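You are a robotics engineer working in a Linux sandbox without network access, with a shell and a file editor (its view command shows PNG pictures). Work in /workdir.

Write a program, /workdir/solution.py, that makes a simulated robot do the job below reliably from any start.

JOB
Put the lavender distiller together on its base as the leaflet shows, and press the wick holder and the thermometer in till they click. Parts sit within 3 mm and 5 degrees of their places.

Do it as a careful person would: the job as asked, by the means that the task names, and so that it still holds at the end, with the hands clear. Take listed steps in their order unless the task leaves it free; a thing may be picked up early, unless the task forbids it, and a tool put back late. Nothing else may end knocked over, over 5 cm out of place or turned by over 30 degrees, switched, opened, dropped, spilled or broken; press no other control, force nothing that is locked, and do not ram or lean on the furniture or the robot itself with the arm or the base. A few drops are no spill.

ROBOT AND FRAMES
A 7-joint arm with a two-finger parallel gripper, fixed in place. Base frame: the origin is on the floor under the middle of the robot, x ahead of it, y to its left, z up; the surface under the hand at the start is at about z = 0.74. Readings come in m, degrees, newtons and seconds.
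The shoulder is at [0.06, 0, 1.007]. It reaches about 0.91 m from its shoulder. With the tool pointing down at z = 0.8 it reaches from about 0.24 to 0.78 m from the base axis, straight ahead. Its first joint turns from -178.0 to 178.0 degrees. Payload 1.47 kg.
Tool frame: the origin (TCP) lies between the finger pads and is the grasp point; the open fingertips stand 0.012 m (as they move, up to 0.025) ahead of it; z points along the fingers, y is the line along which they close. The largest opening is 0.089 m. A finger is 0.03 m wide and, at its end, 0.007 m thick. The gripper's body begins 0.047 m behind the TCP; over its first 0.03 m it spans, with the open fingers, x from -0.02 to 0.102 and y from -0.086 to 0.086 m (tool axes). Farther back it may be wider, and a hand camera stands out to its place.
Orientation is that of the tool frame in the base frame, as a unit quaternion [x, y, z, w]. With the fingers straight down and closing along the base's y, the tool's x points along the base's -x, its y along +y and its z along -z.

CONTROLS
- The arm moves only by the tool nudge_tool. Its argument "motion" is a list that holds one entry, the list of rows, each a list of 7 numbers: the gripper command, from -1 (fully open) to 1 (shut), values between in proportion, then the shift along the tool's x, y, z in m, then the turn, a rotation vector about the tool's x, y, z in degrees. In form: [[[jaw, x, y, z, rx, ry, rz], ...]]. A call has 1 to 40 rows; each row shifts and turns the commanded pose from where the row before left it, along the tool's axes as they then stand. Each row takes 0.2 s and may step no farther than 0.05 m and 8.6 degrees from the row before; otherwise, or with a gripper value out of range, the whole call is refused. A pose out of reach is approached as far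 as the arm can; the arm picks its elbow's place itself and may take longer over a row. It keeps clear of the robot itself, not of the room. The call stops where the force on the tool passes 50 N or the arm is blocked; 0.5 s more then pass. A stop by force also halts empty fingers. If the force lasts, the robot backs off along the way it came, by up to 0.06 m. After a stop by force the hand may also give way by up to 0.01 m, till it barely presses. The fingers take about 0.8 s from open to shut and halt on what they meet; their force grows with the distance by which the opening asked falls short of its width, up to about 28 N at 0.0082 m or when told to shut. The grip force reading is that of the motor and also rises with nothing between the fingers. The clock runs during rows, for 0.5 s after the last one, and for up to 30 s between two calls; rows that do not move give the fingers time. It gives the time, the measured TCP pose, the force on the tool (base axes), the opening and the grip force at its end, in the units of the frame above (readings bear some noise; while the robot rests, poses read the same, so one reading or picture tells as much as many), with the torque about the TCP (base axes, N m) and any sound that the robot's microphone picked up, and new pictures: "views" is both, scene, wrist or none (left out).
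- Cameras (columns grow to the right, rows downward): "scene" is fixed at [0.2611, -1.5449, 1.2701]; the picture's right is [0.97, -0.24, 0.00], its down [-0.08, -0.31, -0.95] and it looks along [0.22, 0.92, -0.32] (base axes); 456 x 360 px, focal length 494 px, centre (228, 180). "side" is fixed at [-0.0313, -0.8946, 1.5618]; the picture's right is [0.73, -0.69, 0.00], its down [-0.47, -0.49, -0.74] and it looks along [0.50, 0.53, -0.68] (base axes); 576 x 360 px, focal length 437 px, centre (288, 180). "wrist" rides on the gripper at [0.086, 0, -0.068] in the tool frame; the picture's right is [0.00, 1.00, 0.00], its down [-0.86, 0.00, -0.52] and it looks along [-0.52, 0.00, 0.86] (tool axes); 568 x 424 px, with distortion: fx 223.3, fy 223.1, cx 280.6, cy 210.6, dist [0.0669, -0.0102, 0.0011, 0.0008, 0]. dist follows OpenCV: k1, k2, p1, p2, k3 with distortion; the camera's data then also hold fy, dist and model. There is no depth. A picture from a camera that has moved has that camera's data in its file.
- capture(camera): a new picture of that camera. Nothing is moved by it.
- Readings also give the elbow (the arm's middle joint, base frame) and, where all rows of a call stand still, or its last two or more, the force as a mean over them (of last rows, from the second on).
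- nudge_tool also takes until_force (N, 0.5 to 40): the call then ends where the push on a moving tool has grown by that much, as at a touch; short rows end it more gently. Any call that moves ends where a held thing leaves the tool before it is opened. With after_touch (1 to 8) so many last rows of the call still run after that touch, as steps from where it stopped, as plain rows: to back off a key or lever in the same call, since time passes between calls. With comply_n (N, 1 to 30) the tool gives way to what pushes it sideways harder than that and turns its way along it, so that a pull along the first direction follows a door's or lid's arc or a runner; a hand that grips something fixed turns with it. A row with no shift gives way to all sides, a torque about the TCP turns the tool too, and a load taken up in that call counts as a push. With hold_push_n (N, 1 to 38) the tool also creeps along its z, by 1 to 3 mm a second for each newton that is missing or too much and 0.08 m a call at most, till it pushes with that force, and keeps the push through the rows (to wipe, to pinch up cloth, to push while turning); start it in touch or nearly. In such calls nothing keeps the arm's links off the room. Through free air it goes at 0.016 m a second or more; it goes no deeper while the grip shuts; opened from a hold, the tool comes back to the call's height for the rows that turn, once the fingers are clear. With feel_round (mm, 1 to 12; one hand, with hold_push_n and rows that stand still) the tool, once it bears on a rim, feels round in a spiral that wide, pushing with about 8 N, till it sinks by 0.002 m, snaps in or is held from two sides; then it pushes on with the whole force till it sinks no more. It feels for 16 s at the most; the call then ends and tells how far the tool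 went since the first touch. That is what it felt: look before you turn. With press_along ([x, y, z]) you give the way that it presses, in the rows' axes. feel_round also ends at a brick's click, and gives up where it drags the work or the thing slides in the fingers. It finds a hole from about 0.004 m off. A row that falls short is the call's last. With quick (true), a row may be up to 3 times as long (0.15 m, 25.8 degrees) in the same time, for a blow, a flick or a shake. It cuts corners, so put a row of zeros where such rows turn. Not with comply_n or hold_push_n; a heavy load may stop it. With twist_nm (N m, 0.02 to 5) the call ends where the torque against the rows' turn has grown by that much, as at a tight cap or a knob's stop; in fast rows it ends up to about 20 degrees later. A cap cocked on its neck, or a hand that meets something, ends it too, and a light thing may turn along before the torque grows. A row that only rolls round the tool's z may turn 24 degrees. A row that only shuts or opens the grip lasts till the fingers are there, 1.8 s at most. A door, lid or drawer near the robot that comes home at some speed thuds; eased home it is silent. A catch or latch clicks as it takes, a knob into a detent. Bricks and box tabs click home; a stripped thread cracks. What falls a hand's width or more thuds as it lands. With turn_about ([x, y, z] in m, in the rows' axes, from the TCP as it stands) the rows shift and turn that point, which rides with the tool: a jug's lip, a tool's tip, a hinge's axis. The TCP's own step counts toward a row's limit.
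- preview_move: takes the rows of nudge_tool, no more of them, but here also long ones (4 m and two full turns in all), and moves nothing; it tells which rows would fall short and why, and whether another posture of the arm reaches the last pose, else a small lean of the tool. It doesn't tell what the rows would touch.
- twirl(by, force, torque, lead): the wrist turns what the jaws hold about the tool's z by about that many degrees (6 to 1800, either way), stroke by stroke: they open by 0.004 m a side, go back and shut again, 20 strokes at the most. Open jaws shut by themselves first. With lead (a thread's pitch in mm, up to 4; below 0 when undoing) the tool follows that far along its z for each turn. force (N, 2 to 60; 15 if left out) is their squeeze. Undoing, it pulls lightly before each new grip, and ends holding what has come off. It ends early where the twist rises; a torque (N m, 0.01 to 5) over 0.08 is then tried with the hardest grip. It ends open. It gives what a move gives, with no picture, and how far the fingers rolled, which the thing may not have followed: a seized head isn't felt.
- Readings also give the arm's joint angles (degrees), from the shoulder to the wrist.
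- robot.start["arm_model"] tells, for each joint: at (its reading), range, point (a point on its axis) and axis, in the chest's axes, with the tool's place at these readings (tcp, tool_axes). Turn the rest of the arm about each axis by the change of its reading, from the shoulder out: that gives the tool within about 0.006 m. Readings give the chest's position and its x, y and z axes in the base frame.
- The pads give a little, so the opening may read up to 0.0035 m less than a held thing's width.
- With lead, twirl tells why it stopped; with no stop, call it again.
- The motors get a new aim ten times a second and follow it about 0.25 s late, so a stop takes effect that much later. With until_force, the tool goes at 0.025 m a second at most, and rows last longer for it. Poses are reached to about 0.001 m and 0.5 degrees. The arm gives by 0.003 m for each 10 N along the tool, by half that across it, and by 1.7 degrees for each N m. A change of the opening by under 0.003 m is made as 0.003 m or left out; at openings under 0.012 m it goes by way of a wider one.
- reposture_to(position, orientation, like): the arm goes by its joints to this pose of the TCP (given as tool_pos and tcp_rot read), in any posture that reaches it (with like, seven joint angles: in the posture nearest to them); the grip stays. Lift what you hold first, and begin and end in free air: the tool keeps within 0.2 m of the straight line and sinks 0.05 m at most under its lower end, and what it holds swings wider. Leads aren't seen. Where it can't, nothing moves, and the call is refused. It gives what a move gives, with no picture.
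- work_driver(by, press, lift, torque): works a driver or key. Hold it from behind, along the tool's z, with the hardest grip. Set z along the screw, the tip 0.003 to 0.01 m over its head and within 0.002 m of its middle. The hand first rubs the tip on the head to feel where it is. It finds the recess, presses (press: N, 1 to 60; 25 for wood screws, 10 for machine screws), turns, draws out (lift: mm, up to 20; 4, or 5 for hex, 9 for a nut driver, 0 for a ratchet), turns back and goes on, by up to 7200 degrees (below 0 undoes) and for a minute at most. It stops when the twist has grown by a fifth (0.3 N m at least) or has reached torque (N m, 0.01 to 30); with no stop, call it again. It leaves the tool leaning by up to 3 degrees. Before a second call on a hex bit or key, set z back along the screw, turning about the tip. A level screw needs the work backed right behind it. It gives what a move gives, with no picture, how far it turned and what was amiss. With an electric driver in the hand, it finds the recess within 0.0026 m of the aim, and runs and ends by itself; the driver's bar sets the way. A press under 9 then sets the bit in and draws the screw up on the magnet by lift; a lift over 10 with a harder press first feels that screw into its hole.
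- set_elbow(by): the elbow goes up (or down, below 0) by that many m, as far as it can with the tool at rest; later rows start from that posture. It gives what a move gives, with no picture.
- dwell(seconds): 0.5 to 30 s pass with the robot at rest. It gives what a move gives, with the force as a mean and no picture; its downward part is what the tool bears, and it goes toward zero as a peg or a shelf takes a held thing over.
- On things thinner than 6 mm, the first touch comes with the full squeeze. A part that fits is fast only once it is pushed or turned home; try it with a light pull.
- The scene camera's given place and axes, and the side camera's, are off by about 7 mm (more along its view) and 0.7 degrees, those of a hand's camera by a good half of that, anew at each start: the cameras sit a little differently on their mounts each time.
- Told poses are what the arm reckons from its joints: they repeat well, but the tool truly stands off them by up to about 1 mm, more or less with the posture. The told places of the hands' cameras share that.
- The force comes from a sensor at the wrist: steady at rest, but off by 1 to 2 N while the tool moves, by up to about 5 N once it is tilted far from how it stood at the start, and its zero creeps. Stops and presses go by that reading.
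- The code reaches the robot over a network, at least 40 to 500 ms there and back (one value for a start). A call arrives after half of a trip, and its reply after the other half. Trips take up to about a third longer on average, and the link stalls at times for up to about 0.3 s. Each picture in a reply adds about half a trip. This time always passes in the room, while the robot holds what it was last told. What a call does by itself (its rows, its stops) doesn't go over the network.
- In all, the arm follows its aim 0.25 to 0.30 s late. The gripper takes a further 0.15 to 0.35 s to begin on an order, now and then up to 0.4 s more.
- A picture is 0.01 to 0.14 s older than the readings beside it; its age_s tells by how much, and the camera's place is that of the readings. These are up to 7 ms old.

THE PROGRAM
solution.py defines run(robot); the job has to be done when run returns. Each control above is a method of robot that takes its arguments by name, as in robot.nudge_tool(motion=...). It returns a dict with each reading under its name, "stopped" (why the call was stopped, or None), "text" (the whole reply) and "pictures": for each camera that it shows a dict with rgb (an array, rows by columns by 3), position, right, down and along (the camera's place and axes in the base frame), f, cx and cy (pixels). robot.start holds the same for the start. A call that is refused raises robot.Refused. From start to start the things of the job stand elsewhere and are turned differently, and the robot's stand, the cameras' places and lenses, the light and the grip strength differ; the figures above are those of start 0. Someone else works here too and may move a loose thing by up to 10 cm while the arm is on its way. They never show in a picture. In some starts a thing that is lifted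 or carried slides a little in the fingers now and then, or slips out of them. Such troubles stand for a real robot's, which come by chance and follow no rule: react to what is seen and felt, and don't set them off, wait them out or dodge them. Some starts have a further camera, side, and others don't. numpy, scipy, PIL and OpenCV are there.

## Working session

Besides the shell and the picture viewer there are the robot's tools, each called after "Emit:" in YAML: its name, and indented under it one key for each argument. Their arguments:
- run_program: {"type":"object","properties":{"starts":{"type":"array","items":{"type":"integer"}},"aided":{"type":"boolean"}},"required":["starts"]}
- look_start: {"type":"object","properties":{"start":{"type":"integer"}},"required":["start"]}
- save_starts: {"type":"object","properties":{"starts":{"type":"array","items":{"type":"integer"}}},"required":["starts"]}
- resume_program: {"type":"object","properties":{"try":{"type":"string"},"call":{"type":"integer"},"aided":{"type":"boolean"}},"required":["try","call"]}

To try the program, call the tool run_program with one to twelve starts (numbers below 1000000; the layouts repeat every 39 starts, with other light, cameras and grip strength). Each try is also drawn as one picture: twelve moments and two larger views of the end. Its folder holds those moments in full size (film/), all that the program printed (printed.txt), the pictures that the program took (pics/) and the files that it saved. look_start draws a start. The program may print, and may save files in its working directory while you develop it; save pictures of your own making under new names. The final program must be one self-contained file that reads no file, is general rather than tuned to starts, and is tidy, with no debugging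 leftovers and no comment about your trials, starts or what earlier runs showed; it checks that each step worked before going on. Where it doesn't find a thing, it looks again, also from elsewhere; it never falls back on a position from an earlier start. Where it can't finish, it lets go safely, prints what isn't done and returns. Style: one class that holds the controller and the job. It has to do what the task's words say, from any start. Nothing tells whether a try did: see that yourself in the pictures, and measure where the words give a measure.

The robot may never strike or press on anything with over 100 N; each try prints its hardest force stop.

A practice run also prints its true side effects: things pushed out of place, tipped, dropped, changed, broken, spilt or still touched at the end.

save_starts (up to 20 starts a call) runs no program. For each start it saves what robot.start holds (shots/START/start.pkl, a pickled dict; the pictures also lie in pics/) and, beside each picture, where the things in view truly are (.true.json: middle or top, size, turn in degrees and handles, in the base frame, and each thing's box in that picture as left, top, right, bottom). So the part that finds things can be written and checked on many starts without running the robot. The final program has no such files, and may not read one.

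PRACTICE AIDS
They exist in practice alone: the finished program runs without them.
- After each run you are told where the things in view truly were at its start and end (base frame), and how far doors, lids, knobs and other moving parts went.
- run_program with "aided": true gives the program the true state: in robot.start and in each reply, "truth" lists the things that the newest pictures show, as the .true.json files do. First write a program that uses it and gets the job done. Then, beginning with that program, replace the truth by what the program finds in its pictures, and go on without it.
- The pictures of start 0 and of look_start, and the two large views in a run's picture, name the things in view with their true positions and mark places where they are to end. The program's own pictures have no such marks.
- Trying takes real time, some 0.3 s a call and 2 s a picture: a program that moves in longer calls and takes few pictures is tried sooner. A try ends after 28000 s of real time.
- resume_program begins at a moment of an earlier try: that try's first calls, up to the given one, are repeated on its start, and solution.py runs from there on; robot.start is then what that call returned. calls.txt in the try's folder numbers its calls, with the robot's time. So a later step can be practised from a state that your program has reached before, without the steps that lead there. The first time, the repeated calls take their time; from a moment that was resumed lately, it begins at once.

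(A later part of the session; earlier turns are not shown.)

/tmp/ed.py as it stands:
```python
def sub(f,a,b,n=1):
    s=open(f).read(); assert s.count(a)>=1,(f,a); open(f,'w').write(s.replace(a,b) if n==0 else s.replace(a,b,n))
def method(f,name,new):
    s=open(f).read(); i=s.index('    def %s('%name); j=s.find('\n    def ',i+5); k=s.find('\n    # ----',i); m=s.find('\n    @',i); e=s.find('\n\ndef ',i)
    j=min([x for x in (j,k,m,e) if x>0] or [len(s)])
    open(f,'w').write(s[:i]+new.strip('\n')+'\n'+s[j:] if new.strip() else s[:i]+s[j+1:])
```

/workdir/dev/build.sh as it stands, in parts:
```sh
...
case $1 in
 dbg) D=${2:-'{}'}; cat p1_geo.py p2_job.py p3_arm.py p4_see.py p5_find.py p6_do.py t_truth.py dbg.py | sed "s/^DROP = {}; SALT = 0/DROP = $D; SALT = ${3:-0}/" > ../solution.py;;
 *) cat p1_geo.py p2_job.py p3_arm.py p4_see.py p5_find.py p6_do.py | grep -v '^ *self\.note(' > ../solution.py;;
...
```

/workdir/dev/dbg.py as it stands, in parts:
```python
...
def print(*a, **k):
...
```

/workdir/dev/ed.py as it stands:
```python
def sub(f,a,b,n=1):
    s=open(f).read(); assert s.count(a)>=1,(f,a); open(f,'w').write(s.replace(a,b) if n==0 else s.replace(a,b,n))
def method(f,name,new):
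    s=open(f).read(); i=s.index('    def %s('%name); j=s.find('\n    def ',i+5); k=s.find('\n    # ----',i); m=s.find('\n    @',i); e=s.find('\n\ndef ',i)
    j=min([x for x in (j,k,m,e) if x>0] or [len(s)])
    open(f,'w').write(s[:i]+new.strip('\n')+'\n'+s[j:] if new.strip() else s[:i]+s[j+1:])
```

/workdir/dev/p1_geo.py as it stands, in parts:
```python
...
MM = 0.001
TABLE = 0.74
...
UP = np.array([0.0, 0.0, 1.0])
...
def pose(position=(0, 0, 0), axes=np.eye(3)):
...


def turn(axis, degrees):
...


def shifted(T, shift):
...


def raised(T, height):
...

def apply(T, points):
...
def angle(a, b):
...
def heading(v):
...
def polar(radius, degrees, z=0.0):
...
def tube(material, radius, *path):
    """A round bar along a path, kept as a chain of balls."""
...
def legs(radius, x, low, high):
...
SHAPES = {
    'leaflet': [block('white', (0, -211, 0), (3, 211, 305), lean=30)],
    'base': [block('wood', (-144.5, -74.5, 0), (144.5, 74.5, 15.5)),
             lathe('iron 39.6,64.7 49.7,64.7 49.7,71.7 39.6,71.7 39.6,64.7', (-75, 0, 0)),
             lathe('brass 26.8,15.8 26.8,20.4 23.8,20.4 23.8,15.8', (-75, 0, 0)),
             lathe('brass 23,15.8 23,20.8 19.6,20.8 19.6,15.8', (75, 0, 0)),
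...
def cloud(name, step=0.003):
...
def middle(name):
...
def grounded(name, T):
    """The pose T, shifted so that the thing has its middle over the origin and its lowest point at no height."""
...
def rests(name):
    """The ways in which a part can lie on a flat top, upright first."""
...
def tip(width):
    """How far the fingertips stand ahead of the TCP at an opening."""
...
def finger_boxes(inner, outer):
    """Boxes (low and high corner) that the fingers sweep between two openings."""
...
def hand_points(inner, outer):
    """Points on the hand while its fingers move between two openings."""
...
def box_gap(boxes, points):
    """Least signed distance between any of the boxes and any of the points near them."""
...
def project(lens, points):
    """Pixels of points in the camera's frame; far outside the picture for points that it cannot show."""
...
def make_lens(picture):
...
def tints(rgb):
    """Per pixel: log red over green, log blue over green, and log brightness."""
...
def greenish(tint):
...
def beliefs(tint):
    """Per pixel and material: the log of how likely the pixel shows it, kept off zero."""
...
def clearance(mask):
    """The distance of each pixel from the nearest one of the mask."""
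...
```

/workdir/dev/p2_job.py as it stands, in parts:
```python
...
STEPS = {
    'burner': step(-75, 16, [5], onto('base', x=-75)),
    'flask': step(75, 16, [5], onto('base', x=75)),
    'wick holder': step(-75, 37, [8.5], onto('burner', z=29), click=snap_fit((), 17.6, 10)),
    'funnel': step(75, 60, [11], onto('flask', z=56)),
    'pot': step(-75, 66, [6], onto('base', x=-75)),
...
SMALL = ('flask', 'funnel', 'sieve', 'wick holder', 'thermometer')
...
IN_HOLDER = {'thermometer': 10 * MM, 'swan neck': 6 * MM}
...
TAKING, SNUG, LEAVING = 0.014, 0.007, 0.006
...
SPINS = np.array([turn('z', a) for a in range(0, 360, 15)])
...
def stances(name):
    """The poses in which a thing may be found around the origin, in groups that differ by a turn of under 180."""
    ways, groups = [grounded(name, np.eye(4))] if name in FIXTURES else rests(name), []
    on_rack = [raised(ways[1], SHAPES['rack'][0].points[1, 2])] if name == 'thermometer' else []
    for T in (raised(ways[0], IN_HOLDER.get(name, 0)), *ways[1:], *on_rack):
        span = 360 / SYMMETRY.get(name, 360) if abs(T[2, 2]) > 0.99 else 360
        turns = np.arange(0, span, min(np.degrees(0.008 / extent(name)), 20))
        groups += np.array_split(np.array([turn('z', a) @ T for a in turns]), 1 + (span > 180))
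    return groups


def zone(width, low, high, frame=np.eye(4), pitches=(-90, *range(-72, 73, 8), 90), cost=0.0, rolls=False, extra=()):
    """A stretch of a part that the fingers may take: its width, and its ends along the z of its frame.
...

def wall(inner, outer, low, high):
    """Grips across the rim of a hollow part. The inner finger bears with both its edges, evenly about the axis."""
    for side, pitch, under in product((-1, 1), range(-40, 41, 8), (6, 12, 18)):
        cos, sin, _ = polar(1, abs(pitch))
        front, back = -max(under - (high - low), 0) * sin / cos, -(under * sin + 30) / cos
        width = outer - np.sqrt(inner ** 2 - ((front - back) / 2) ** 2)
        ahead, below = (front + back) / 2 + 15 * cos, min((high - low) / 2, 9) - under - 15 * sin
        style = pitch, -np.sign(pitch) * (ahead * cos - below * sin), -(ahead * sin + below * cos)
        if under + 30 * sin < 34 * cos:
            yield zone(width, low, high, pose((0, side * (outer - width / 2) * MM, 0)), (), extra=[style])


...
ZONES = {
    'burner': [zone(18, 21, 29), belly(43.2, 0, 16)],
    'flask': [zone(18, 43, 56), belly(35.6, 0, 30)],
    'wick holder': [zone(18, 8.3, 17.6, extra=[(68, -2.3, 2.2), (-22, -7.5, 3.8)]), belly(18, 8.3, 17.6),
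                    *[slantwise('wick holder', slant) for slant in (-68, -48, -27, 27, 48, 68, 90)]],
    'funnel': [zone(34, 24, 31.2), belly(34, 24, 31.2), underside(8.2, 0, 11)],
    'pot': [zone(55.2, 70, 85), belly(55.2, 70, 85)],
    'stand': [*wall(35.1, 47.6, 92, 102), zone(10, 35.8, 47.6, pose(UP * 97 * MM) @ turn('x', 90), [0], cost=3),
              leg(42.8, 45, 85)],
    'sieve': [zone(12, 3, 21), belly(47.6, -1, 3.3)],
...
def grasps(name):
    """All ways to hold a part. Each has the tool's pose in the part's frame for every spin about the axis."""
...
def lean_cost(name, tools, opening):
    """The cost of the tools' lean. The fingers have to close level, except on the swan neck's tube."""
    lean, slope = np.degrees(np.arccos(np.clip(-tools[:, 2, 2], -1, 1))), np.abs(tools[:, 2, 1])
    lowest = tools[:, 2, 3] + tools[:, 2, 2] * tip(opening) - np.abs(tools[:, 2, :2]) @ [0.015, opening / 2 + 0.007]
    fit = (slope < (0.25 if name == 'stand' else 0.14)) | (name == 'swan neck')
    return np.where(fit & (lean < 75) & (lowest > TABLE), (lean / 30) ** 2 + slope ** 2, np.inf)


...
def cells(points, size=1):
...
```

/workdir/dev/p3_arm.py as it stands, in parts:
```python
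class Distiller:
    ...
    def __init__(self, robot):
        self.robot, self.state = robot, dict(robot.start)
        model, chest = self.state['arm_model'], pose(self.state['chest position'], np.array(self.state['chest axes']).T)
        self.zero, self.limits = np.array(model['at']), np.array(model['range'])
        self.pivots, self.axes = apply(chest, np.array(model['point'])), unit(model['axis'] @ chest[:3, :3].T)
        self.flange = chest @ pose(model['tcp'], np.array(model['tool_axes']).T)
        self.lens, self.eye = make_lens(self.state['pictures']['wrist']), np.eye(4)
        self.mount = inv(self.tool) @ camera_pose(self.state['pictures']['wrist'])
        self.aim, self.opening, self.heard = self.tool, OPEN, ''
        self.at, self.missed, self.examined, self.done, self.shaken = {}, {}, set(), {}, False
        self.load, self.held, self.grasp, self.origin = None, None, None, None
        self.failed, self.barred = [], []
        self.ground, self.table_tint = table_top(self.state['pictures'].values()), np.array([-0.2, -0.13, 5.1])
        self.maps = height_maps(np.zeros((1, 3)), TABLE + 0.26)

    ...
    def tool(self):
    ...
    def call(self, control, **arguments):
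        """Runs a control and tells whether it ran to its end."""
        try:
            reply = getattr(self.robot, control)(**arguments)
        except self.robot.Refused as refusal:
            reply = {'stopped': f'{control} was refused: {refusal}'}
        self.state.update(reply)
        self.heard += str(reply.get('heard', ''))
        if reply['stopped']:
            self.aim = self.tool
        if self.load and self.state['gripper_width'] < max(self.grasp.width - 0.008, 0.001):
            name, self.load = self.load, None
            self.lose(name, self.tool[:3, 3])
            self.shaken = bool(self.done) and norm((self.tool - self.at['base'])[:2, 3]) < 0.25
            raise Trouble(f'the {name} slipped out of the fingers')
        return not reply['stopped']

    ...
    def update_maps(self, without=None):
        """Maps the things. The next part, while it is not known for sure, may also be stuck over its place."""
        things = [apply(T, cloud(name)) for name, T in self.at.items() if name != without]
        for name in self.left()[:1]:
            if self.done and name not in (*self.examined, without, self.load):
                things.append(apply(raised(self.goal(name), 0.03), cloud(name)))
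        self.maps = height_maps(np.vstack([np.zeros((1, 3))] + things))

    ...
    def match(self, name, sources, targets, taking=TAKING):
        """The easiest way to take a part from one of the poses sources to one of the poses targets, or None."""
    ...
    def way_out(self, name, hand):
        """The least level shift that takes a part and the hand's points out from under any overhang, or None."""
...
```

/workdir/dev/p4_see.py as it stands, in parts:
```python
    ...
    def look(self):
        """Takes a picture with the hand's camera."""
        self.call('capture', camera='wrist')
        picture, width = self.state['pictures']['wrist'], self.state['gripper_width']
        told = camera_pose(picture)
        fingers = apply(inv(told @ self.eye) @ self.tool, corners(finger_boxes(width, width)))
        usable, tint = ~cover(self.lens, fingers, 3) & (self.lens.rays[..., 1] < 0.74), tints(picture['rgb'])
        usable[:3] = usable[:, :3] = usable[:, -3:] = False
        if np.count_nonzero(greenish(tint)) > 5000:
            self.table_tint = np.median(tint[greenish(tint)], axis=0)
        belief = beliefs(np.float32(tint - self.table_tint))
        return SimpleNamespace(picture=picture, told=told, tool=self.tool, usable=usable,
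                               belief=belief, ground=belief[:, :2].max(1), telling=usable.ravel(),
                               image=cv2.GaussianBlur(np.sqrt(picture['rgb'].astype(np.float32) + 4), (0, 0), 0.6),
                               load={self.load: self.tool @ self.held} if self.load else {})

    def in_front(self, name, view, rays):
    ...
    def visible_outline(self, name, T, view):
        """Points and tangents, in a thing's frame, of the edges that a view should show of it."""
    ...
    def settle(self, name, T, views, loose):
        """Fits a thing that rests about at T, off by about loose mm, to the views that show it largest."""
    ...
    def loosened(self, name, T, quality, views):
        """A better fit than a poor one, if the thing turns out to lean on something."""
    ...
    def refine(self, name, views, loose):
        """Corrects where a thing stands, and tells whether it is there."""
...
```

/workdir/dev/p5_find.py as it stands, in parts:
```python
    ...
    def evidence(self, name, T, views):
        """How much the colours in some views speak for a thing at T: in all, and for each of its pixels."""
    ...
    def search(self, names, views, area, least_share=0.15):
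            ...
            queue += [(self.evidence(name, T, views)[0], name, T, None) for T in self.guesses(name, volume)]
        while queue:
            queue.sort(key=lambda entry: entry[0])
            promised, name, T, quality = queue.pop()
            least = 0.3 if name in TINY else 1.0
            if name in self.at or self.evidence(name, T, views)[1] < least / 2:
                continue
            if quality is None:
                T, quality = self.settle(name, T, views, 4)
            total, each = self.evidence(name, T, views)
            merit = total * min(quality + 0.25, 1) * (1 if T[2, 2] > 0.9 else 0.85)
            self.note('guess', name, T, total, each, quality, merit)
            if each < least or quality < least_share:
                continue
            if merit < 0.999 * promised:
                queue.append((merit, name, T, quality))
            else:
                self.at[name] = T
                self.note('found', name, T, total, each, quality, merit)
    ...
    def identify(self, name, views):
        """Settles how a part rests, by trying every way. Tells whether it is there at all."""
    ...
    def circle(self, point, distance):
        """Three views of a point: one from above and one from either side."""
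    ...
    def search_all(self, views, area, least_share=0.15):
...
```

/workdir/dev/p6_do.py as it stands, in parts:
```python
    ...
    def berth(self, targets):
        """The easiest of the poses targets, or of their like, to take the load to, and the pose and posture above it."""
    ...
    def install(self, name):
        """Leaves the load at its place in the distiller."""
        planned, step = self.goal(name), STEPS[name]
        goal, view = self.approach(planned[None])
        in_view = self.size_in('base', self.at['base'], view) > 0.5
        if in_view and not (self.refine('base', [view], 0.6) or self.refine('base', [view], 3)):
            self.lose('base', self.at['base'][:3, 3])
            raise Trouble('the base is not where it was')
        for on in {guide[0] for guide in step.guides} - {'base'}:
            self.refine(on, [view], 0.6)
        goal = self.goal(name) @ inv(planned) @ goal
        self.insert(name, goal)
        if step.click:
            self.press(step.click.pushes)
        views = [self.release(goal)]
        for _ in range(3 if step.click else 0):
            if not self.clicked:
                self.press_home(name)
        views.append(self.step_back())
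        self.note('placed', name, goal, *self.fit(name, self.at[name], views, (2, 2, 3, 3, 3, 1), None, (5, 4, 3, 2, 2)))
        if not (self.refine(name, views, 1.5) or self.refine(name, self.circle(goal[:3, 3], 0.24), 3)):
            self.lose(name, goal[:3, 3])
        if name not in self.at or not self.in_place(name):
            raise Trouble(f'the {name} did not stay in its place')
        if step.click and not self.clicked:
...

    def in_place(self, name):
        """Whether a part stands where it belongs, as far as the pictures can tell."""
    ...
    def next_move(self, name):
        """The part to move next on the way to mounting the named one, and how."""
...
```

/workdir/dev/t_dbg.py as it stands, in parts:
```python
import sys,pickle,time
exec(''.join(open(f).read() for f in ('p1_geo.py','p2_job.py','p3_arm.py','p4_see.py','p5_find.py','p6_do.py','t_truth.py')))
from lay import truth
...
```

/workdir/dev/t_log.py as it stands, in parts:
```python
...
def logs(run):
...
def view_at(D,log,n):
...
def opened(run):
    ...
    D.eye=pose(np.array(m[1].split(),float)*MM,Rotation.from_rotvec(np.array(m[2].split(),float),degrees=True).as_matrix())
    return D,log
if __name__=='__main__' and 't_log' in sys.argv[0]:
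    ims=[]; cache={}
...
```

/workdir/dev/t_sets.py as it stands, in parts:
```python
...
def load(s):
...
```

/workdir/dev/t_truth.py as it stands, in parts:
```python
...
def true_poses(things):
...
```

View /tmp/o.png

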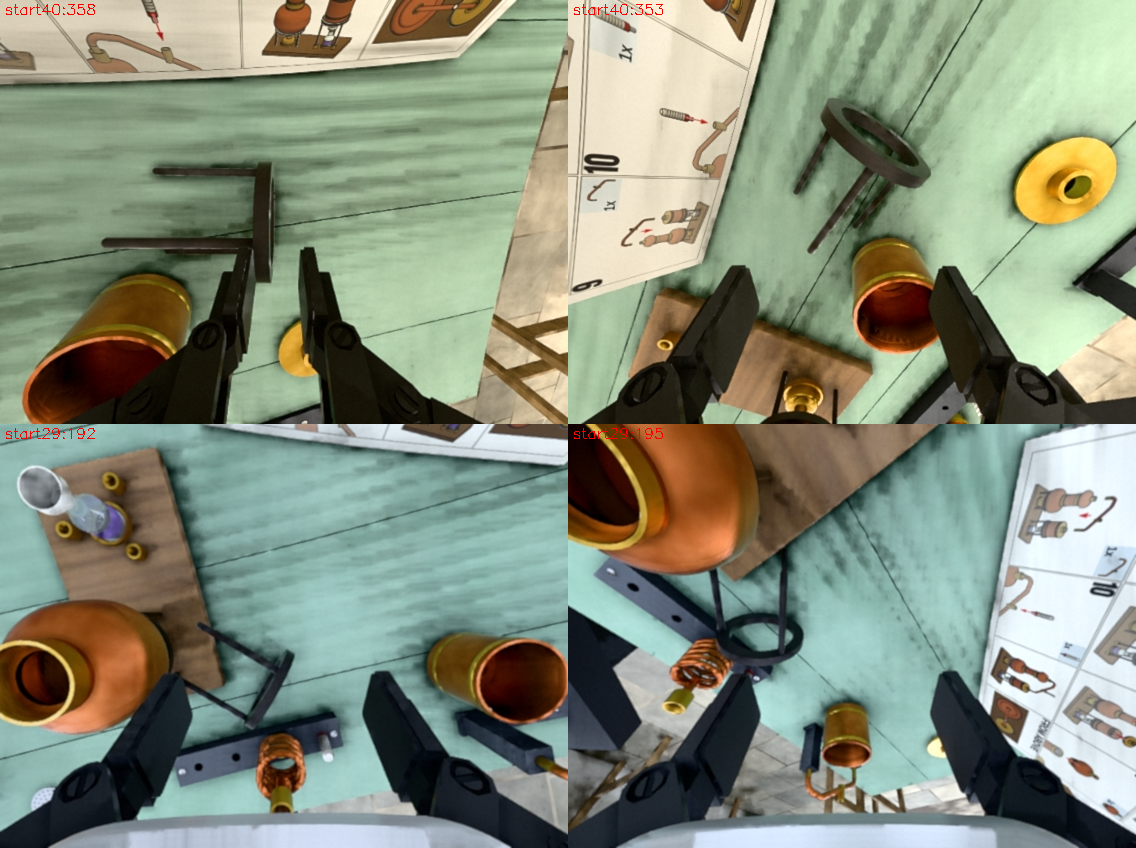

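```bash
cd /workdir/dev; export OMP_NUM_THREADS=1; grep -E "wick|helmet|##" ../runs/022_start25/notes.txt | grep -E "plan|load|##|found|identify helmet" | cut -c1-170 | head -30; cat > t_b.py <<'E'
exec(open('t_log.py').read().split("if __name__")[0])
for run in ('022_start25','020_start17'):
    D,log=opened(run); notes,eye,ground=pickle.load(open(f'../runs/{run}/notes.pkl','rb')); D.eye=eye; D.ground=ground; D.examined=set(STEPS)
    n='wick holder'; last=None
    for x in notes:
        if x[2]==n and x[1]=='load' and last=='plan':
            held,g=x[3][1],x[3][5]; goals=pose((.5,0,TABLE))@SPINS; tools=goals@inv(held); op=g.width+LEAVING
            low=lambda tools:(tools[:, 2, 3] + tools[:, 2, 2] * tip(op) - np.abs(tools[:, 2, :2]) @ [0.015, op / 2 + 0.007]-TABLE)[0]*1e3
            print(run,x[0],'lowest %.1f planned %.1f'%(low(tools),low(goals@g.tools[0])),'slope %.2f'%tools[0,2,1],'lean %d'%angle(tools[0,:3,2],-UP))
        if x[2]==n: last=x[1]
E
python3 t_b.py
```

```text
85 plan wick holder False cost 2.1 lean 0 [-0. 33.  0. 83.  1. 65. 64.]
94 load wick holder moved [-0.3 -0.2 -0.5] q 0.64 alt [-0.1 -0.2 -1.1] [-0.   0.4 -0. ] q 0.74  vs truth [0.3 0.3 2. ] tilt 88.8/90.0
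97 load wick holder moved [-0.3  0.1 -0.3] q 0.72 alt [-0.2  0.1 -0.9] [0.  2.5 0.1] q 0.74  vs truth [1.1 0.8 1.3] tilt 89.1/90.0
104 plan wick holder False cost 2.7 lean 65 [  73.   20.    0.  121. -105.   47.  138.]
115 load wick holder moved [0.1 0.1 0.1] q 0.57 alt [ 1.   0.1 -0.2] [ 0.1  1.1 -0.1] q 0.59  vs truth [-0.5  0.   2.3] tilt 90.9/90.0
## the wick holder cannot be set down as it is held
117 load wick holder moved [-0.1  0.2  0. ] q 0.55 alt [-2.2  0.2  0.6] [ 0.1 -3.  -0.1] q 0.57  vs truth [-0.4 -0.1  2.1] tilt 91.0/90.0
124 plan wick holder False cost 2.7 lean 66 [  73.   20.    0.  121. -105.   47.  138.]
133 load wick holder moved [-0.1  0.1  0.1] q 0.60 alt [-1.1  0.2  0.9] [ 0.   0.5 -0.1] q 0.63  vs truth [-0.8  0.1  3. ] tilt 90.4/90.0
## the wick holder cannot be set down as it is held
135 load wick holder moved [-0.1  0.1  0.1] q 0.59 alt [-1.4  0.2  0.9] [ 0.   0.1 -0.1] q 0.64  vs truth [-0.8  0.1  3.2] tilt 90.5/90.0
142 plan wick holder False cost 2.7 lean 66 [  74.   21.    0.  120. -103.   49.  138.]
151 load wick holder moved [0.  0.2 0.1] q 0.59 alt [ 0.6  0.2 -0.2] [-0.   0.1 -0.1] q 0.62  vs truth [-0.9  0.3  2.9] tilt 90.3/89.0
155 load wick holder moved [0.  0.1 0.1] q 0.62 alt [-0.1  0.1 -0.1] [-0.  -0.1 -0. ] q 0.61  vs truth [-0.9  0.3  2.8] tilt 0.3/1.0
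162 plan wick holder True cost 1.6 lean 0 [ 36. -12.   0. 140.   0.  51.   5.]
171 load wick holder moved [0.  0.1 0.2] q 0.58 alt [-0.   0.2  0.1] [ 0.  -0.1  0. ] q 0.59  vs truth [1.2 0.  1.6] tilt 0.2/1.0
173 load wick holder moved [-0.1 -0.1 -0. ] q 0.55 alt [-0.  -0.1 -0.6] [-0.   0.1 -0. ] q 0.55  vs truth [2.1 0.7 1.4] tilt 0.1/1.0
360 plan helmet True cost 0.9 lean 7 [27. 46.  0. 56.  0. 71. -3.]
370 load helmet moved [ 1.  -0.  -0.7] q 0.52 alt [ 1.2  0.1 -1.2] [0.1 0.4 0. ] q 0.55  vs truth [0.6 0.  1.8] tilt 0.7/0.0
## the helmet slipped out of the fingers
380 found helmet 32183 e 2.8 q 0.50 at [795.9 219.5] tilt 126 vs truth [-0.2 -0.4  0. ] tilt 129
384 identify helmet 0.78 tilt 128 off 69; 0.58 tilt 0 off 128; 0.56 tilt 106 off 78;
## the helmet cannot be taken as it seems to lie
390 found helmet 16084 e 2.6 q 0.63 at [793.9 218.4] tilt 128 vs truth [1.3 0.1 0.4] tilt 129
394 identify helmet 0.82 tilt 128 off 69; 0.58 tilt 55 off 107; 0.54 tilt 0 off 128;
## the helmet cannot be taken as it seems to lie
400 found helmet 16414 e 2.6 q 0.61 at [794.  218.4] tilt 128 vs truth [ 1.3 -0.   0.3] tilt 129
404 identify helmet 0.84 tilt 128 off 69; 0.58 tilt 107 off 83; 0.55 tilt 56 off 105;
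## the helmet cannot be taken as it seems to lie
410 found helmet 16369 e 2.6 q 0.62 at [794.1 218.4] tilt 128 vs truth [1.6 0.  0.4] tilt 129
022_start25 94 lowest -2.4 planned -2.0 slope 0.00 lean 90
022_start25 115 lowest -0.3 planned 0.6 slope 0.00 lean 24
022_start25 133 lowest -0.1 planned 0.6 slope 0.00 lean 24
022_start25 151 lowest 0.2 planned 0.6 slope -0.00 lean 23
022_start25 171 lowest 8.5 planned 9.0 slope 0.00 lean 0
020_start17 91 lowest -1.4 planned -2.0 slope -0.00 lean 89
020_start17 113 lowest -0.2 planned 0.6 slope 0.00 lean 24
020_start17 131 lowest 0.3 planned 0.6 slope -0.00 lean 24
020_start17 153 lowest 8.2 planned 9.0 slope -0.00 lean 0
```

```bash
cd /workdir/dev; export OMP_NUM_THREADS=1; cat t_drop.py; python3 - <<'E'
exec(open('t_dbg.py').read())
for n in STEPS: print(n,[int(angle(T[:3,2],UP)) for T in rests(n)],len(grasps(n)))
E
```

```text
exec(open('t_dbg.py').read())
names=sys.argv[3:] or list(STEPS)
N=int(sys.argv[1]); top=int(sys.argv[2])
for n in names:
    n=n.replace('_',' ')
    for ri,rest in enumerate(rests(n)):
        res=[];tmax=0; rng=np.random.default_rng(ri)
        if ri==0 or angle(rest[:3,2],UP)>top: continue
        for trial in range(N):
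            s=int(rng.integers(39)); D=setup(s)
            for o in STEPS:
                if o==n: break
                D.at[o]=D.goal(o); D.done[o]=None
            old=D.at.pop(n); D.update_maps()
            room=clearance(D.maps.tight>TABLE+.002)*CELL
            for k in range(500):
                f=rng.uniform(0,1); c=(old*f+D.goal(n)*(1-f))[:3,3]+polar(rng.uniform(0,.08+k/3000),rng.uniform(0,360)); c[2]=TABLE
                T=pose(c)@turn('z',rng.uniform(0,360))@rest; gap=room[cells(apply(T,cloud(n,.008)))].min()
                if gap>.004 and D.ground[cells(c,5)]: break
            D.at[n]=T; out=''
            for k in range(5):
                t=time.process_time()
                try: part,m=D.next_move(n)
                except (Lost,Trouble) as e: out+='X(s%d r%.2f g%d h%d)'%(s,norm(c[:2]-[.06,0]),gap*1e3,(heading(T[:3,2])-heading(c)+180)%360-180); tmax=max(tmax,time.process_time()-t); break
                tmax=max(tmax,time.process_time()-t)
                held=inv(m.hold); D.load=part; D.held=held; D.grasp=m.grasp; D.state['joint angles']=m.posture
                D.at.pop(part); D.update_maps()
                try: g,p,q=D.berth(m.targets)
                except Trouble: out+='B'; break
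                D.load=None; D.at[part]=g
                out+='o' if part!=n else 'F' if m.final else '%d>'%angle(g[:3,2],UP)
                if m.final and part==n: break
            res.append(out)
        print(n,'tilt %d'%angle(rest[:3,2],UP),'max %.0fs'%tmax,' '.join(res),flush=True)
burner [0, 89, 134, 180] 199
flask [0, 89, 109, 180] 444
wick holder [0, 63, 89, 138, 180] 2078
funnel [0, 62, 180] 1072
pot [0, 40, 58, 101, 127, 180] 265
stand [0, 77, 180] 200
sieve [0, 135, 180] 333
bucket [0, 89, 180] 240
column [0, 89, 180] 1026
worm [0, 89, 180] 1050
basket [0, 82, 136, 180] 243
lid [0, 89, 180] 214
helmet [0, 61, 104, 130, 180] 378
swan neck [0, 88, 88] 1275
thermometer [0, 89, 180] 882
```

```bash
cd /workdir/dev; export OMP_NUM_THREADS=1; cat > e1.py <<'E'
exec(open('ed.py').read())
sub('p2_job.py','''    """The cost of the tools' lean. The fingers have to close level, except on the swan neck's tube."""''','''    """The cost of the tools' lean. The fingers should close about level, except on the swan neck's tube."""''')
sub('p2_job.py','''    fit = (slope < (0.25 if name == 'stand' else 0.14)) | (name == 'swan neck')
    return np.where(fit & (lean < 75) & (lowest > TABLE), (lean / 30) ** 2 + slope ** 2, np.inf)
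''','''    steepest, price = {'wick holder': (0.14, 1), 'swan neck': (1, 1)}.get(name, (0.55, 12))
    return np.where((slope <= steepest) & (lean < 75) & (lowest > TABLE - 0.003), (lean / 30) ** 2 + price * slope ** 2, np.inf)
''')
sub('p2_job.py','''def wall(''','''def faces(inner, outer, low, high):
    """Grips on a ring by its two faces, between its three legs."""
    stretch = zone(high - low, inner, outer, pose(UP * (low + high) / 2 * MM) @ turn('x', 90), [0], cost=3)
    stretch.styles = [style for style in stretch.styles if style[1] == 0]
    stretch.frames = np.array([turn('z', a + b) @ stretch.frames[0] for a in (0, 120, 240) for b in np.linspace(-27, 27, 8)])
    return stretch


def wall(''')
sub('p2_job.py','''zone(10, 35.8, 47.6, pose(UP * 97 * MM) @ turn('x', 90), [0], cost=3),
              leg''','''faces(35.8, 47.6, 92, 102), leg''')
E
python3 e1.py; python3 - <<'E'
exec(open('t_dbg.py').read())
z=ZONES['stand'][-2]; print(np.round([heading(f[:3,3]) for f in z.frames]))
for g in grasps('stand'):
    f=finger_boxes(g.width+.003,g.width+TAKING); gaps=[box_gap(f,apply(inv(T),cloud('stand'))) for T in g.tools]
    if abs(g.width-.01)<1e-6: print(round(g.depth*1e3),np.round(np.array(gaps[:8])*1e3,1))
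E
(python3 t_drop.py 6 179 helmet pot burner flask sieve lid > /tmp/a.txt & python3 t_drop.py 6 179 stand bucket column worm basket funnel > /tmp/b.txt; wait); cat /tmp/a.txt /tmp/b.txt
```

```text
[-117. -109. -102.  -94.  -86.  -78.  -71.  -63.    3.   11.   18.   26.
   34.   42.   49.   57.  123.  131.  138.  146.  154.  162.  169.  177.]
8 [1.5 1.5 1.5 1.5 1.5 1.5 1.5 1.5]
10 [1.5 1.5 1.5 1.5 1.5 1.5 1.5 1.5]
12 [1.5 1.5 1.5 1.5 1.5 1.5 1.5 1.5]
15 [1.5 1.5 1.5 1.5 1.5 1.5 1.5 1.5]
18 [1.5 1.5 1.5 1.5 1.5 1.5 1.5 1.5]
24 [1.5 1.5 1.5 1.5 1.5 1.5 1.5 1.5]
helmet tilt 61 max 1s F F F F F F
helmet tilt 104 max 1s F F F F F F
helmet tilt 130 max 2s 61>F 61>F 61>F 61>F 61>F F
pot tilt 40 max 1s F F F oF F F
pot tilt 58 max 0s F F F F F F
pot tilt 101 max 25s 40>F F F oF F X(s34 r0.70 g113 h13)
pot tilt 127 max 6s 40>F F 40>F X(s36 r0.66 g56 h15) 40>F 40>F
burner tilt 89 max 7s oo89>0>F 89>0>F 89>0>F o89>0>F 89>0>F 89>0>F
burner tilt 134 max 2s 89>0>F 89>89>0>F 89>89>0>F 89>89>0>F 89>89>0>F 89>89>0>F
flask tilt 89 max 1s F F F 89>F 89>F F
flask tilt 109 max 1s 109>F 109>F o109>F 109>F 109>F 109>F
sieve tilt 135 max 1s 50>F 50>F 135>50>F o50>F 50>F 50>F
lid tilt 89 max 2s F 89>F F F F F
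stand tilt 77 max 5s F F 77>F 77>F 77>F 77>F
bucket tilt 89 max 1s F F F F 89>F F
column tilt 89 max 2s F F F oF 89>F F
worm tilt 89 max 1s F F F F F F
basket tilt 82 max 1s F F F 82>F 82>F F
basket tilt 136 max 4s 82>F 82>82>F 82>F 82>F 82>82>F 82>82>F
funnel tilt 62 max 2s F F F F F F
```

```bash
cd /workdir/dev; export OMP_NUM_THREADS=1; for h in 0 45 90 135 180 225 270 315; do echo "h $h: $(python3 t_stuck.py 022_start25 helmet 799 192 740 129 $h 360 | tail -n +2 | cut -c1-70 | tr '\n' '|')"; done > /tmp/a.txt & 
cat > t_sharp.py <<'E'
exec(open('t_log.py').read().split("if __name__")[0])
import re
for f in sorted(glob.glob('../runs/0*/notes.txt')):
    run=f[8:-10]
    if run<'015' or run[:3] in('017','019') or not os.path.exists(f'../runs/{run}/log.pkl'): continue
    b=[float(m[1]) for l in open(f) for m in [re.match(r'\d+ refine base moved.* q ([\d.]+)',l)] if m]
    if len(b)<3: continue
    st,log=logs(run); pics=[l[2]['pictures']['wrist']['rgb'] for l in log[:22] if l[0]=='capture']; out=[]
    for rgb in pics:
        im=cv2.GaussianBlur(np.sqrt(rgb.astype('f4')+4),(0,0),.6); g=np.hypot(norm(im[1:,1:]-im[:-1,1:],axis=2),norm(im[1:,1:]-im[1:,:-1],axis=2))
        im2=cv2.GaussianBlur(im,(0,0),2); g2=np.hypot(norm(im2[1:,1:]-im2[:-1,1:],axis=2),norm(im2[1:,1:]-im2[1:,:-1],axis=2))
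        t=tints(rgb); out.append([np.percentile(g,99),np.percentile(g,99)/np.percentile(g2,99),np.median(g[greenish(t)[1:,1:]]),*np.median(t[greenish(t)],axis=0)])
    print(run,'base %.2f %.2f'%(b[0],np.median(b)),'p99 %.2f ratio %.2f noise %.2f tint %.2f %.2f %.2f'%tuple(np.nanmedian(out,0)),flush=True)
E
python3 t_sharp.py 2>/dev/null; wait; cat /tmp/a.txt
```

```text
015_start12 base 0.79 0.78 p99 4.77 ratio 2.14 noise 0.11 tint -0.20 -0.14 5.20
015_start22 base 0.80 0.76 p99 4.50 ratio 2.24 noise 0.09 tint -0.26 -0.08 5.32
015_start24 base 0.79 0.79 p99 4.18 ratio 2.09 noise 0.11 tint -0.23 -0.09 5.06
015_start38 base 0.78 0.75 p99 4.50 ratio 2.12 noise 0.10 tint -0.18 -0.09 5.15
016_start19 base 0.76 0.72 p99 4.14 ratio 2.01 noise 0.15 tint -0.23 -0.10 4.98
016_start24 base 0.79 0.70 p99 4.17 ratio 2.08 noise 0.11 tint -0.23 -0.09 5.06
016_start26 base 0.67 0.68 p99 3.54 ratio 1.78 noise 0.10 tint -0.18 -0.14 5.05
016_start35 base 0.81 0.76 p99 5.17 ratio 2.39 noise 0.16 tint -0.20 -0.18 5.11
016_start38 base 0.79 0.73 p99 4.58 ratio 2.11 noise 0.10 tint -0.18 -0.09 5.12
016_start61 base 0.82 0.77 p99 5.24 ratio 2.24 noise 0.12 tint -0.19 -0.10 5.22
018_start10 base 0.76 0.74 p99 4.18 ratio 2.07 noise 0.11 tint -0.24 -0.11 5.19
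018_start3 base 0.78 0.74 p99 4.24 ratio 2.13 noise 0.12 tint -0.19 -0.17 5.03
018_start6 base 0.83 0.80 p99 5.54 ratio 2.45 noise 0.12 tint -0.16 -0.14 5.28
018_start9 base 0.78 0.74 p99 4.53 ratio 1.99 noise 0.12 tint -0.16 -0.15 5.24
020_start1 base 0.79 0.76 p99 4.44 ratio 2.15 noise 0.12 tint -0.20 -0.19 5.10
020_start16 base 0.81 0.76 p99 5.33 ratio 2.52 noise 0.14 tint -0.14 -0.18 5.13
020_start17 base 0.80 0.79 p99 4.81 ratio 2.14 noise 0.11 tint -0.19 -0.10 5.19
020_start18 base 0.78 0.70 p99 4.62 ratio 2.13 noise 0.14 tint -0.19 -0.15 5.12
020_start4 base 0.78 0.68 p99 3.86 ratio 2.07 noise 0.19 tint -0.29 -0.06 4.89
020_start8 base 0.73 0.62 p99 3.31 ratio 1.73 noise 0.10 tint -0.24 -0.07 5.12
022_start20 base 0.81 0.77 p99 4.88 ratio 2.29 noise 0.11 tint -0.24 -0.09 5.18
022_start23 base 0.79 0.74 p99 4.62 ratio 2.10 noise 0.12 tint -0.21 -0.14 5.23
022_start25 base 0.80 0.76 p99 4.84 ratio 2.31 noise 0.15 tint -0.23 -0.08 5.04
022_start27 base 0.80 0.76 p99 4.56 ratio 2.15 noise 0.16 tint -0.20 -0.12 5.16
022_start28 base 0.67 0.46 p99 3.26 ratio 1.71 noise 0.12 tint -0.12 -0.18 5.12
022_start29 base 0.76 0.74 p99 4.05 ratio 1.89 noise 0.10 tint -0.24 -0.04 5.21
022_start40 base 0.80 0.79 p99 4.24 ratio 2.15 noise 0.11 tint -0.14 -0.18 5.24
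h 0: helmet False lean 33 w 0.076 to [480.  378.8 760.3] tilt 61 1s|helmet True lean 36 w 0.020800000000000003 to [537.8  53.4 944.1] tilt|
h 45: helmet False lean 22 w 0.076 to [438.8 419.9 760.3] tilt 61 1s|helmet True lean 36 w 0.020800000000000003 to [537.8  53.4 944.1] tilt|
h 90: helmet True lean 68 w 0.076 to [537.8  53.4 944.1] tilt 0 1s|
h 135: helmet True lean 69 w 0.076 to [537.8  53.4 944.1] tilt 0 1s|
h 180: helmet True lean 69 w 0.076 to [537.8  53.4 944.1] tilt 0 1s|
h 225: helmet True lean 55 w 0.076 to [537.8  53.4 944.1] tilt 0 1s|
h 270: helmet False lean 27 w 0.076 to [ 486.6 -313.9  760.3] tilt 61 2s|helmet True lean 12 w 0.020800000000000003 to [537.8  53.4 944.1] tilt|
h 315: helmet False lean 26 w 0.076 to [354.8 510.5 760.3] tilt 61 2s|helmet True lean 4 w 0.020800000000000003 to [537.8  53.4 944.1] tilt |
```

```bash
cd /workdir/dev; export OMP_NUM_THREADS=1; cat > e1.py <<'E'
exec(open('ed.py').read())
sub('p4_see.py','''        belief = beliefs(np.float32(tint - self.table_tint))
''','''        belief = beliefs(np.float32(tint - self.table_tint))
        image = cv2.GaussianBlur(np.sqrt(picture['rgb'].astype(np.float32) + 4), (0, 0), 0.6)
        self.crispness.append(np.percentile(norm(np.dstack([image[1:, 1:] - image[:-1, 1:],
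                                                            image[1:, 1:] - image[1:, :-1]]), axis=2), 99))
        image *= np.clip(4.6 / np.median(self.crispness[:10]), 1, 1.7)
''')
sub('p4_see.py','''usable=usable,
                               belief=belief, ground=belief[:, :2].max(1), telling=usable.ravel(),
                               image=cv2.GaussianBlur(np.sqrt(picture['rgb'].astype(np.float32) + 4), (0, 0), 0.6),
''','''usable=usable, image=image,
                               belief=belief, ground=belief[:, :2].max(1), telling=usable.ravel(),
''')
sub('p4_see.py','''        """Takes a picture with the hand's camera."""''','''        """Takes a picture with the hand's camera. The edges of a soft camera are brought to a common strength."""''')
sub('p3_arm.py','''        self.lens, self.eye = make_lens(self.state['pictures']['wrist']), np.eye(4)
''','''        self.lens, self.eye, self.crispness = make_lens(self.state['pictures']['wrist']), np.eye(4), []
''')
sub('t_log.py','''    return D,log
''','''    for n in [n for n in range(1,40) if log[n-1][0]=='capture'][:10]: view_at(D,log,n)
    return D,log
''')
E
python3 e1.py; cat > t_bq.py <<'E'
exec(open('t_log.py').read().split("if __name__")[0])
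import re
for run in sys.argv[1:]:
    D,log=opened(run); notes,eye,ground=pickle.load(open(f'../runs/{run}/notes.pkl','rb')); D.eye=eye; seen=set(); rng=np.random.default_rng(0); out=[]
    for l in open(f'../runs/{run}/notes.txt'):
        m=re.match(r'(\d+) refine base moved.* q ([\d.]+)',l)
        if not m: continue
        n=int(m[1]); x=[x for x in notes if x[0]==n and x[1]=='load']
        if not x or x[0][2] in seen: continue
        x=x[0]; seen.add(x[2]); D.at=dict(x[4]); v=view_at(D,log,n); v.load={x[2]:v.tool@x[3][1]}; T=D.at['base']
        bad=[D.settle('base',shifted(T,polar(rng.uniform(.03,.1),rng.uniform(0,360))),[v],3)[1] for k in range(3)]
        out.append('%s %s>%.2f/%.2f'%(x[2][:4],m[2],D.settle('base',T,[v],.6)[1],max(bad)))
    print(run,'gain %.2f'%(4.6/np.median(D.crispness[:10])),' '.join(out))
E
python3 t_bq.py 022_start28 020_start8 022_start20
```

```text
022_start28 gain 1.42 burn 0.66>0.72/0.17 flas 0.66>0.72/0.11 wick 0.63>0.71/0.12 funn 0.61>0.68/0.09 pot 0.58>0.70/0.07 stan 0.61>0.67/0.10 siev 0.42>0.58/0.10 buck 0.55>0.68/0.08 colu 0.49>0.65/0.08 worm 0.63>0.71/0.10 bask 0.53>0.69/0.17 lid 0.49>0.65/0.12 helm 0.46>0.63/0.10 swan 0.46>0.65/0.13
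020_start8 gain 1.39 burn 0.67>0.72/0.13 flas 0.69>0.74/0.12 wick 0.61>0.69/0.08 funn 0.64>0.69/0.13 pot 0.56>0.63/0.18 stan 0.53>0.63/0.19 siev 0.51>0.60/0.11 buck 0.67>0.74/0.17 colu 0.59>0.66/0.06 worm 0.73>0.81/0.13 bask 0.52>0.58/0.16 lid 0.73>0.81/0.15 helm 0.59>0.65/0.10 swan 0.55>0.70/0.20 ther 0.66>0.76/0.15
022_start20 gain 0.96 burn 0.79>0.79/0.09 flas 0.77>0.77/0.11 wick 0.79>0.79/0.09 funn 0.76>0.76/0.11 pot 0.81>0.81/0.07 stan 0.79>0.79/0.17 siev 0.76>0.76/0.07 buck 0.71>0.71/0.12 colu 0.71>0.71/0.09 worm 0.77>0.77/0.13 bask 0.74>0.74/0.14 lid 0.70>0.70/0.10 helm 0.79>0.79/0.15 swan 0.69>0.68/0.24 ther 0.74>0.74/0.16
```

```bash
cd /workdir/dev; export OMP_NUM_THREADS=1; cat > e1.py <<'E'
exec(open('ed.py').read())
method('p4_see.py','refine','''    def refine(self, name, views, loose, least=0.31):
        """Corrects where a thing stands, and tells whether it is there: by the share of its outline, and its colours."""
        T, quality = self.settle(name, self.at[name], views, loose)
        each = self.evidence(name, T, views)[1]
        self.note('refine', name, self.at[name], T, quality, each)
        present = quality > least and each > -0.8 or name in SMALL and each > 2
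        if present:
            self.at[name] = T
        return present
''')
sub('p6_do.py',"self.refine('base', [view], 0.6) or","self.refine('base', [view], 0.6, 0.5) or")
sub('p3_arm.py',"if self.done and name not in (*self.examined","if self.done and 'base' in self.at and name not in (*self.examined")
sub('p3_arm.py',"self.shaken = bool(self.done) and norm((self.tool - self.at['base'])[:2, 3]) < 0.25","self.shaken = any(norm((self.tool - self.at[other])[:2, 3]) < 0.19 for other in self.done)")
sub('p2_job.py','''    on_rack = [raised(ways[1], SHAPES['rack'][0].points[1, 2])] if name == 'thermometer' else []
    for T in (raised(ways[0], IN_HOLDER.get(name, 0)), *ways[1:], *on_rack):
''','''    on_rack = [raised(ways[1], SHAPES['rack'][0].points[1, 2])] if name == 'thermometer' else []
    leaning = [grounded(name, turn('y', a) @ ways[1]) for a in (-45, -20, 15, 35, 65)] if name == 'stand' else []
    for T in (raised(ways[0], IN_HOLDER.get(name, 0)), *ways[1:], *on_rack, *leaning):
''')
sub('p5_find.py','''                T, quality = self.settle(name, T, views, 4)
''','''                T, quality = self.settle(name, T, views, 4)
                T, quality = self.loosened(name, T, quality, views) if name == 'stand' else (T, quality)
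''')
E
python3 e1.py; cat > t_re.py <<'E'
exec(open('t_log.py').read().split("if __name__")[0])
# RUN name n_slip : replay the local search after a slip
run,name,n0=sys.argv[1],sys.argv[2],int(sys.argv[3])
D,log=opened(run); notes,eye,ground=pickle.load(open(f'../runs/{run}/notes.pkl','rb')); D.eye=eye; D.ground=ground
D.at=dict([n for n in notes if n[0]<=n0][-1][4]); D.at.pop(name,None); D.examined=set(STEPS)
for o in STEPS:
    if o in D.at and D.in_place(o): D.done[o]=None
ns=[n for n in range(n0+1,len(log)) if log[n-1][0]=='capture'][:3]; views=[view_at(D,log,n) for n in ns]
tr={}
for l in log[:ns[-1]+2]: tr.update(true_poses(l[2].get('truth') or []))
tr=tr[name]
def note(what,nm,*a):
    if what in('guess','found') and nm==name: print(what,'tilt %d'%angle(a[0][:3,2],UP),(apply(a[0],middle(nm))-apply(tr,middle(nm)))*1e3,'total %d e %.1f q %.2f'%a[1:4])
D.note=note; around=np.zeros_like(D.ground); around[cells(np.array(log[n0-1][2]['tool_pos']),5)]=True
t=time.time(); D.search_all(views,D.ground&(clearance(around)<25),.28); print('true tilt %d'%angle(tr[:3,2],UP),'%.0fs'%(time.time()-t))
if name in D.at:
    print(D.identify(name,views),D.settle(name,D.at[name],views,1.5)[1]); ims=[]; T=D.at[name]
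    for v in views:
        p,_=D.visible_outline(name,T,v); px=project(D.lens,apply(inv(v.told@D.eye)@T,p))
        c=project(D.lens,apply(inv(v.told@D.eye)@T,middle(name))).astype(int); R=70; x0,y0=np.clip(c-R,0,D.lens.size-2*R)
        im=cv2.resize(v.picture['rgb'][y0:y0+2*R,x0:x0+2*R,::-1],(300,300),interpolation=cv2.INTER_CUBIC)
        for u in (px-[x0,y0]+.5)*150/R: cv2.circle(im,tuple(u.astype(int)),1,(0,0,255),-1)
        ims.append(im)
    cv2.imwrite(f'/tmp/re_{run}.png',np.hstack(ims))
    for k in range(5):
        t=time.process_time()
        try: part,m=D.next_move(name)
        except Trouble as e: print(e,time.process_time()-t); break
        print('way out',D.way_out(part,apply(m.source@m.hold,hand_points(m.grasp.width,m.grasp.width))))
        D.load=part; D.held=inv(m.hold); D.grasp=m.grasp; D.state['joint angles']=m.posture; D.at.pop(part); D.done.pop(part,None); D.update_maps()
        g,p,q=D.berth(m.targets); D.load=None; D.at[part]=g
        print(part,m.final,'lean %d'%angle(m.perch[:3,2],-UP),'w %.3f'%m.grasp.width,'to',g[:3,3]*1e3,'tilt %d'%angle(g[:3,2],UP),'%.0fs'%(time.process_time()-t))
        if m.final and part==name: break
E
grep -h "DROP stand" ../runs/019_start1{1,5}/notes.txt; python3 t_re.py 022_start29 stand 188 | tail -16
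```

```text
## DROP stand n 404 h 130 speed 0.02 at [637.7 284.8] base dist 54
## DROP stand n 303 h 327 speed 0.02 at [ 509.9 -438.3] base dist 350
true tilt 88 2s
```

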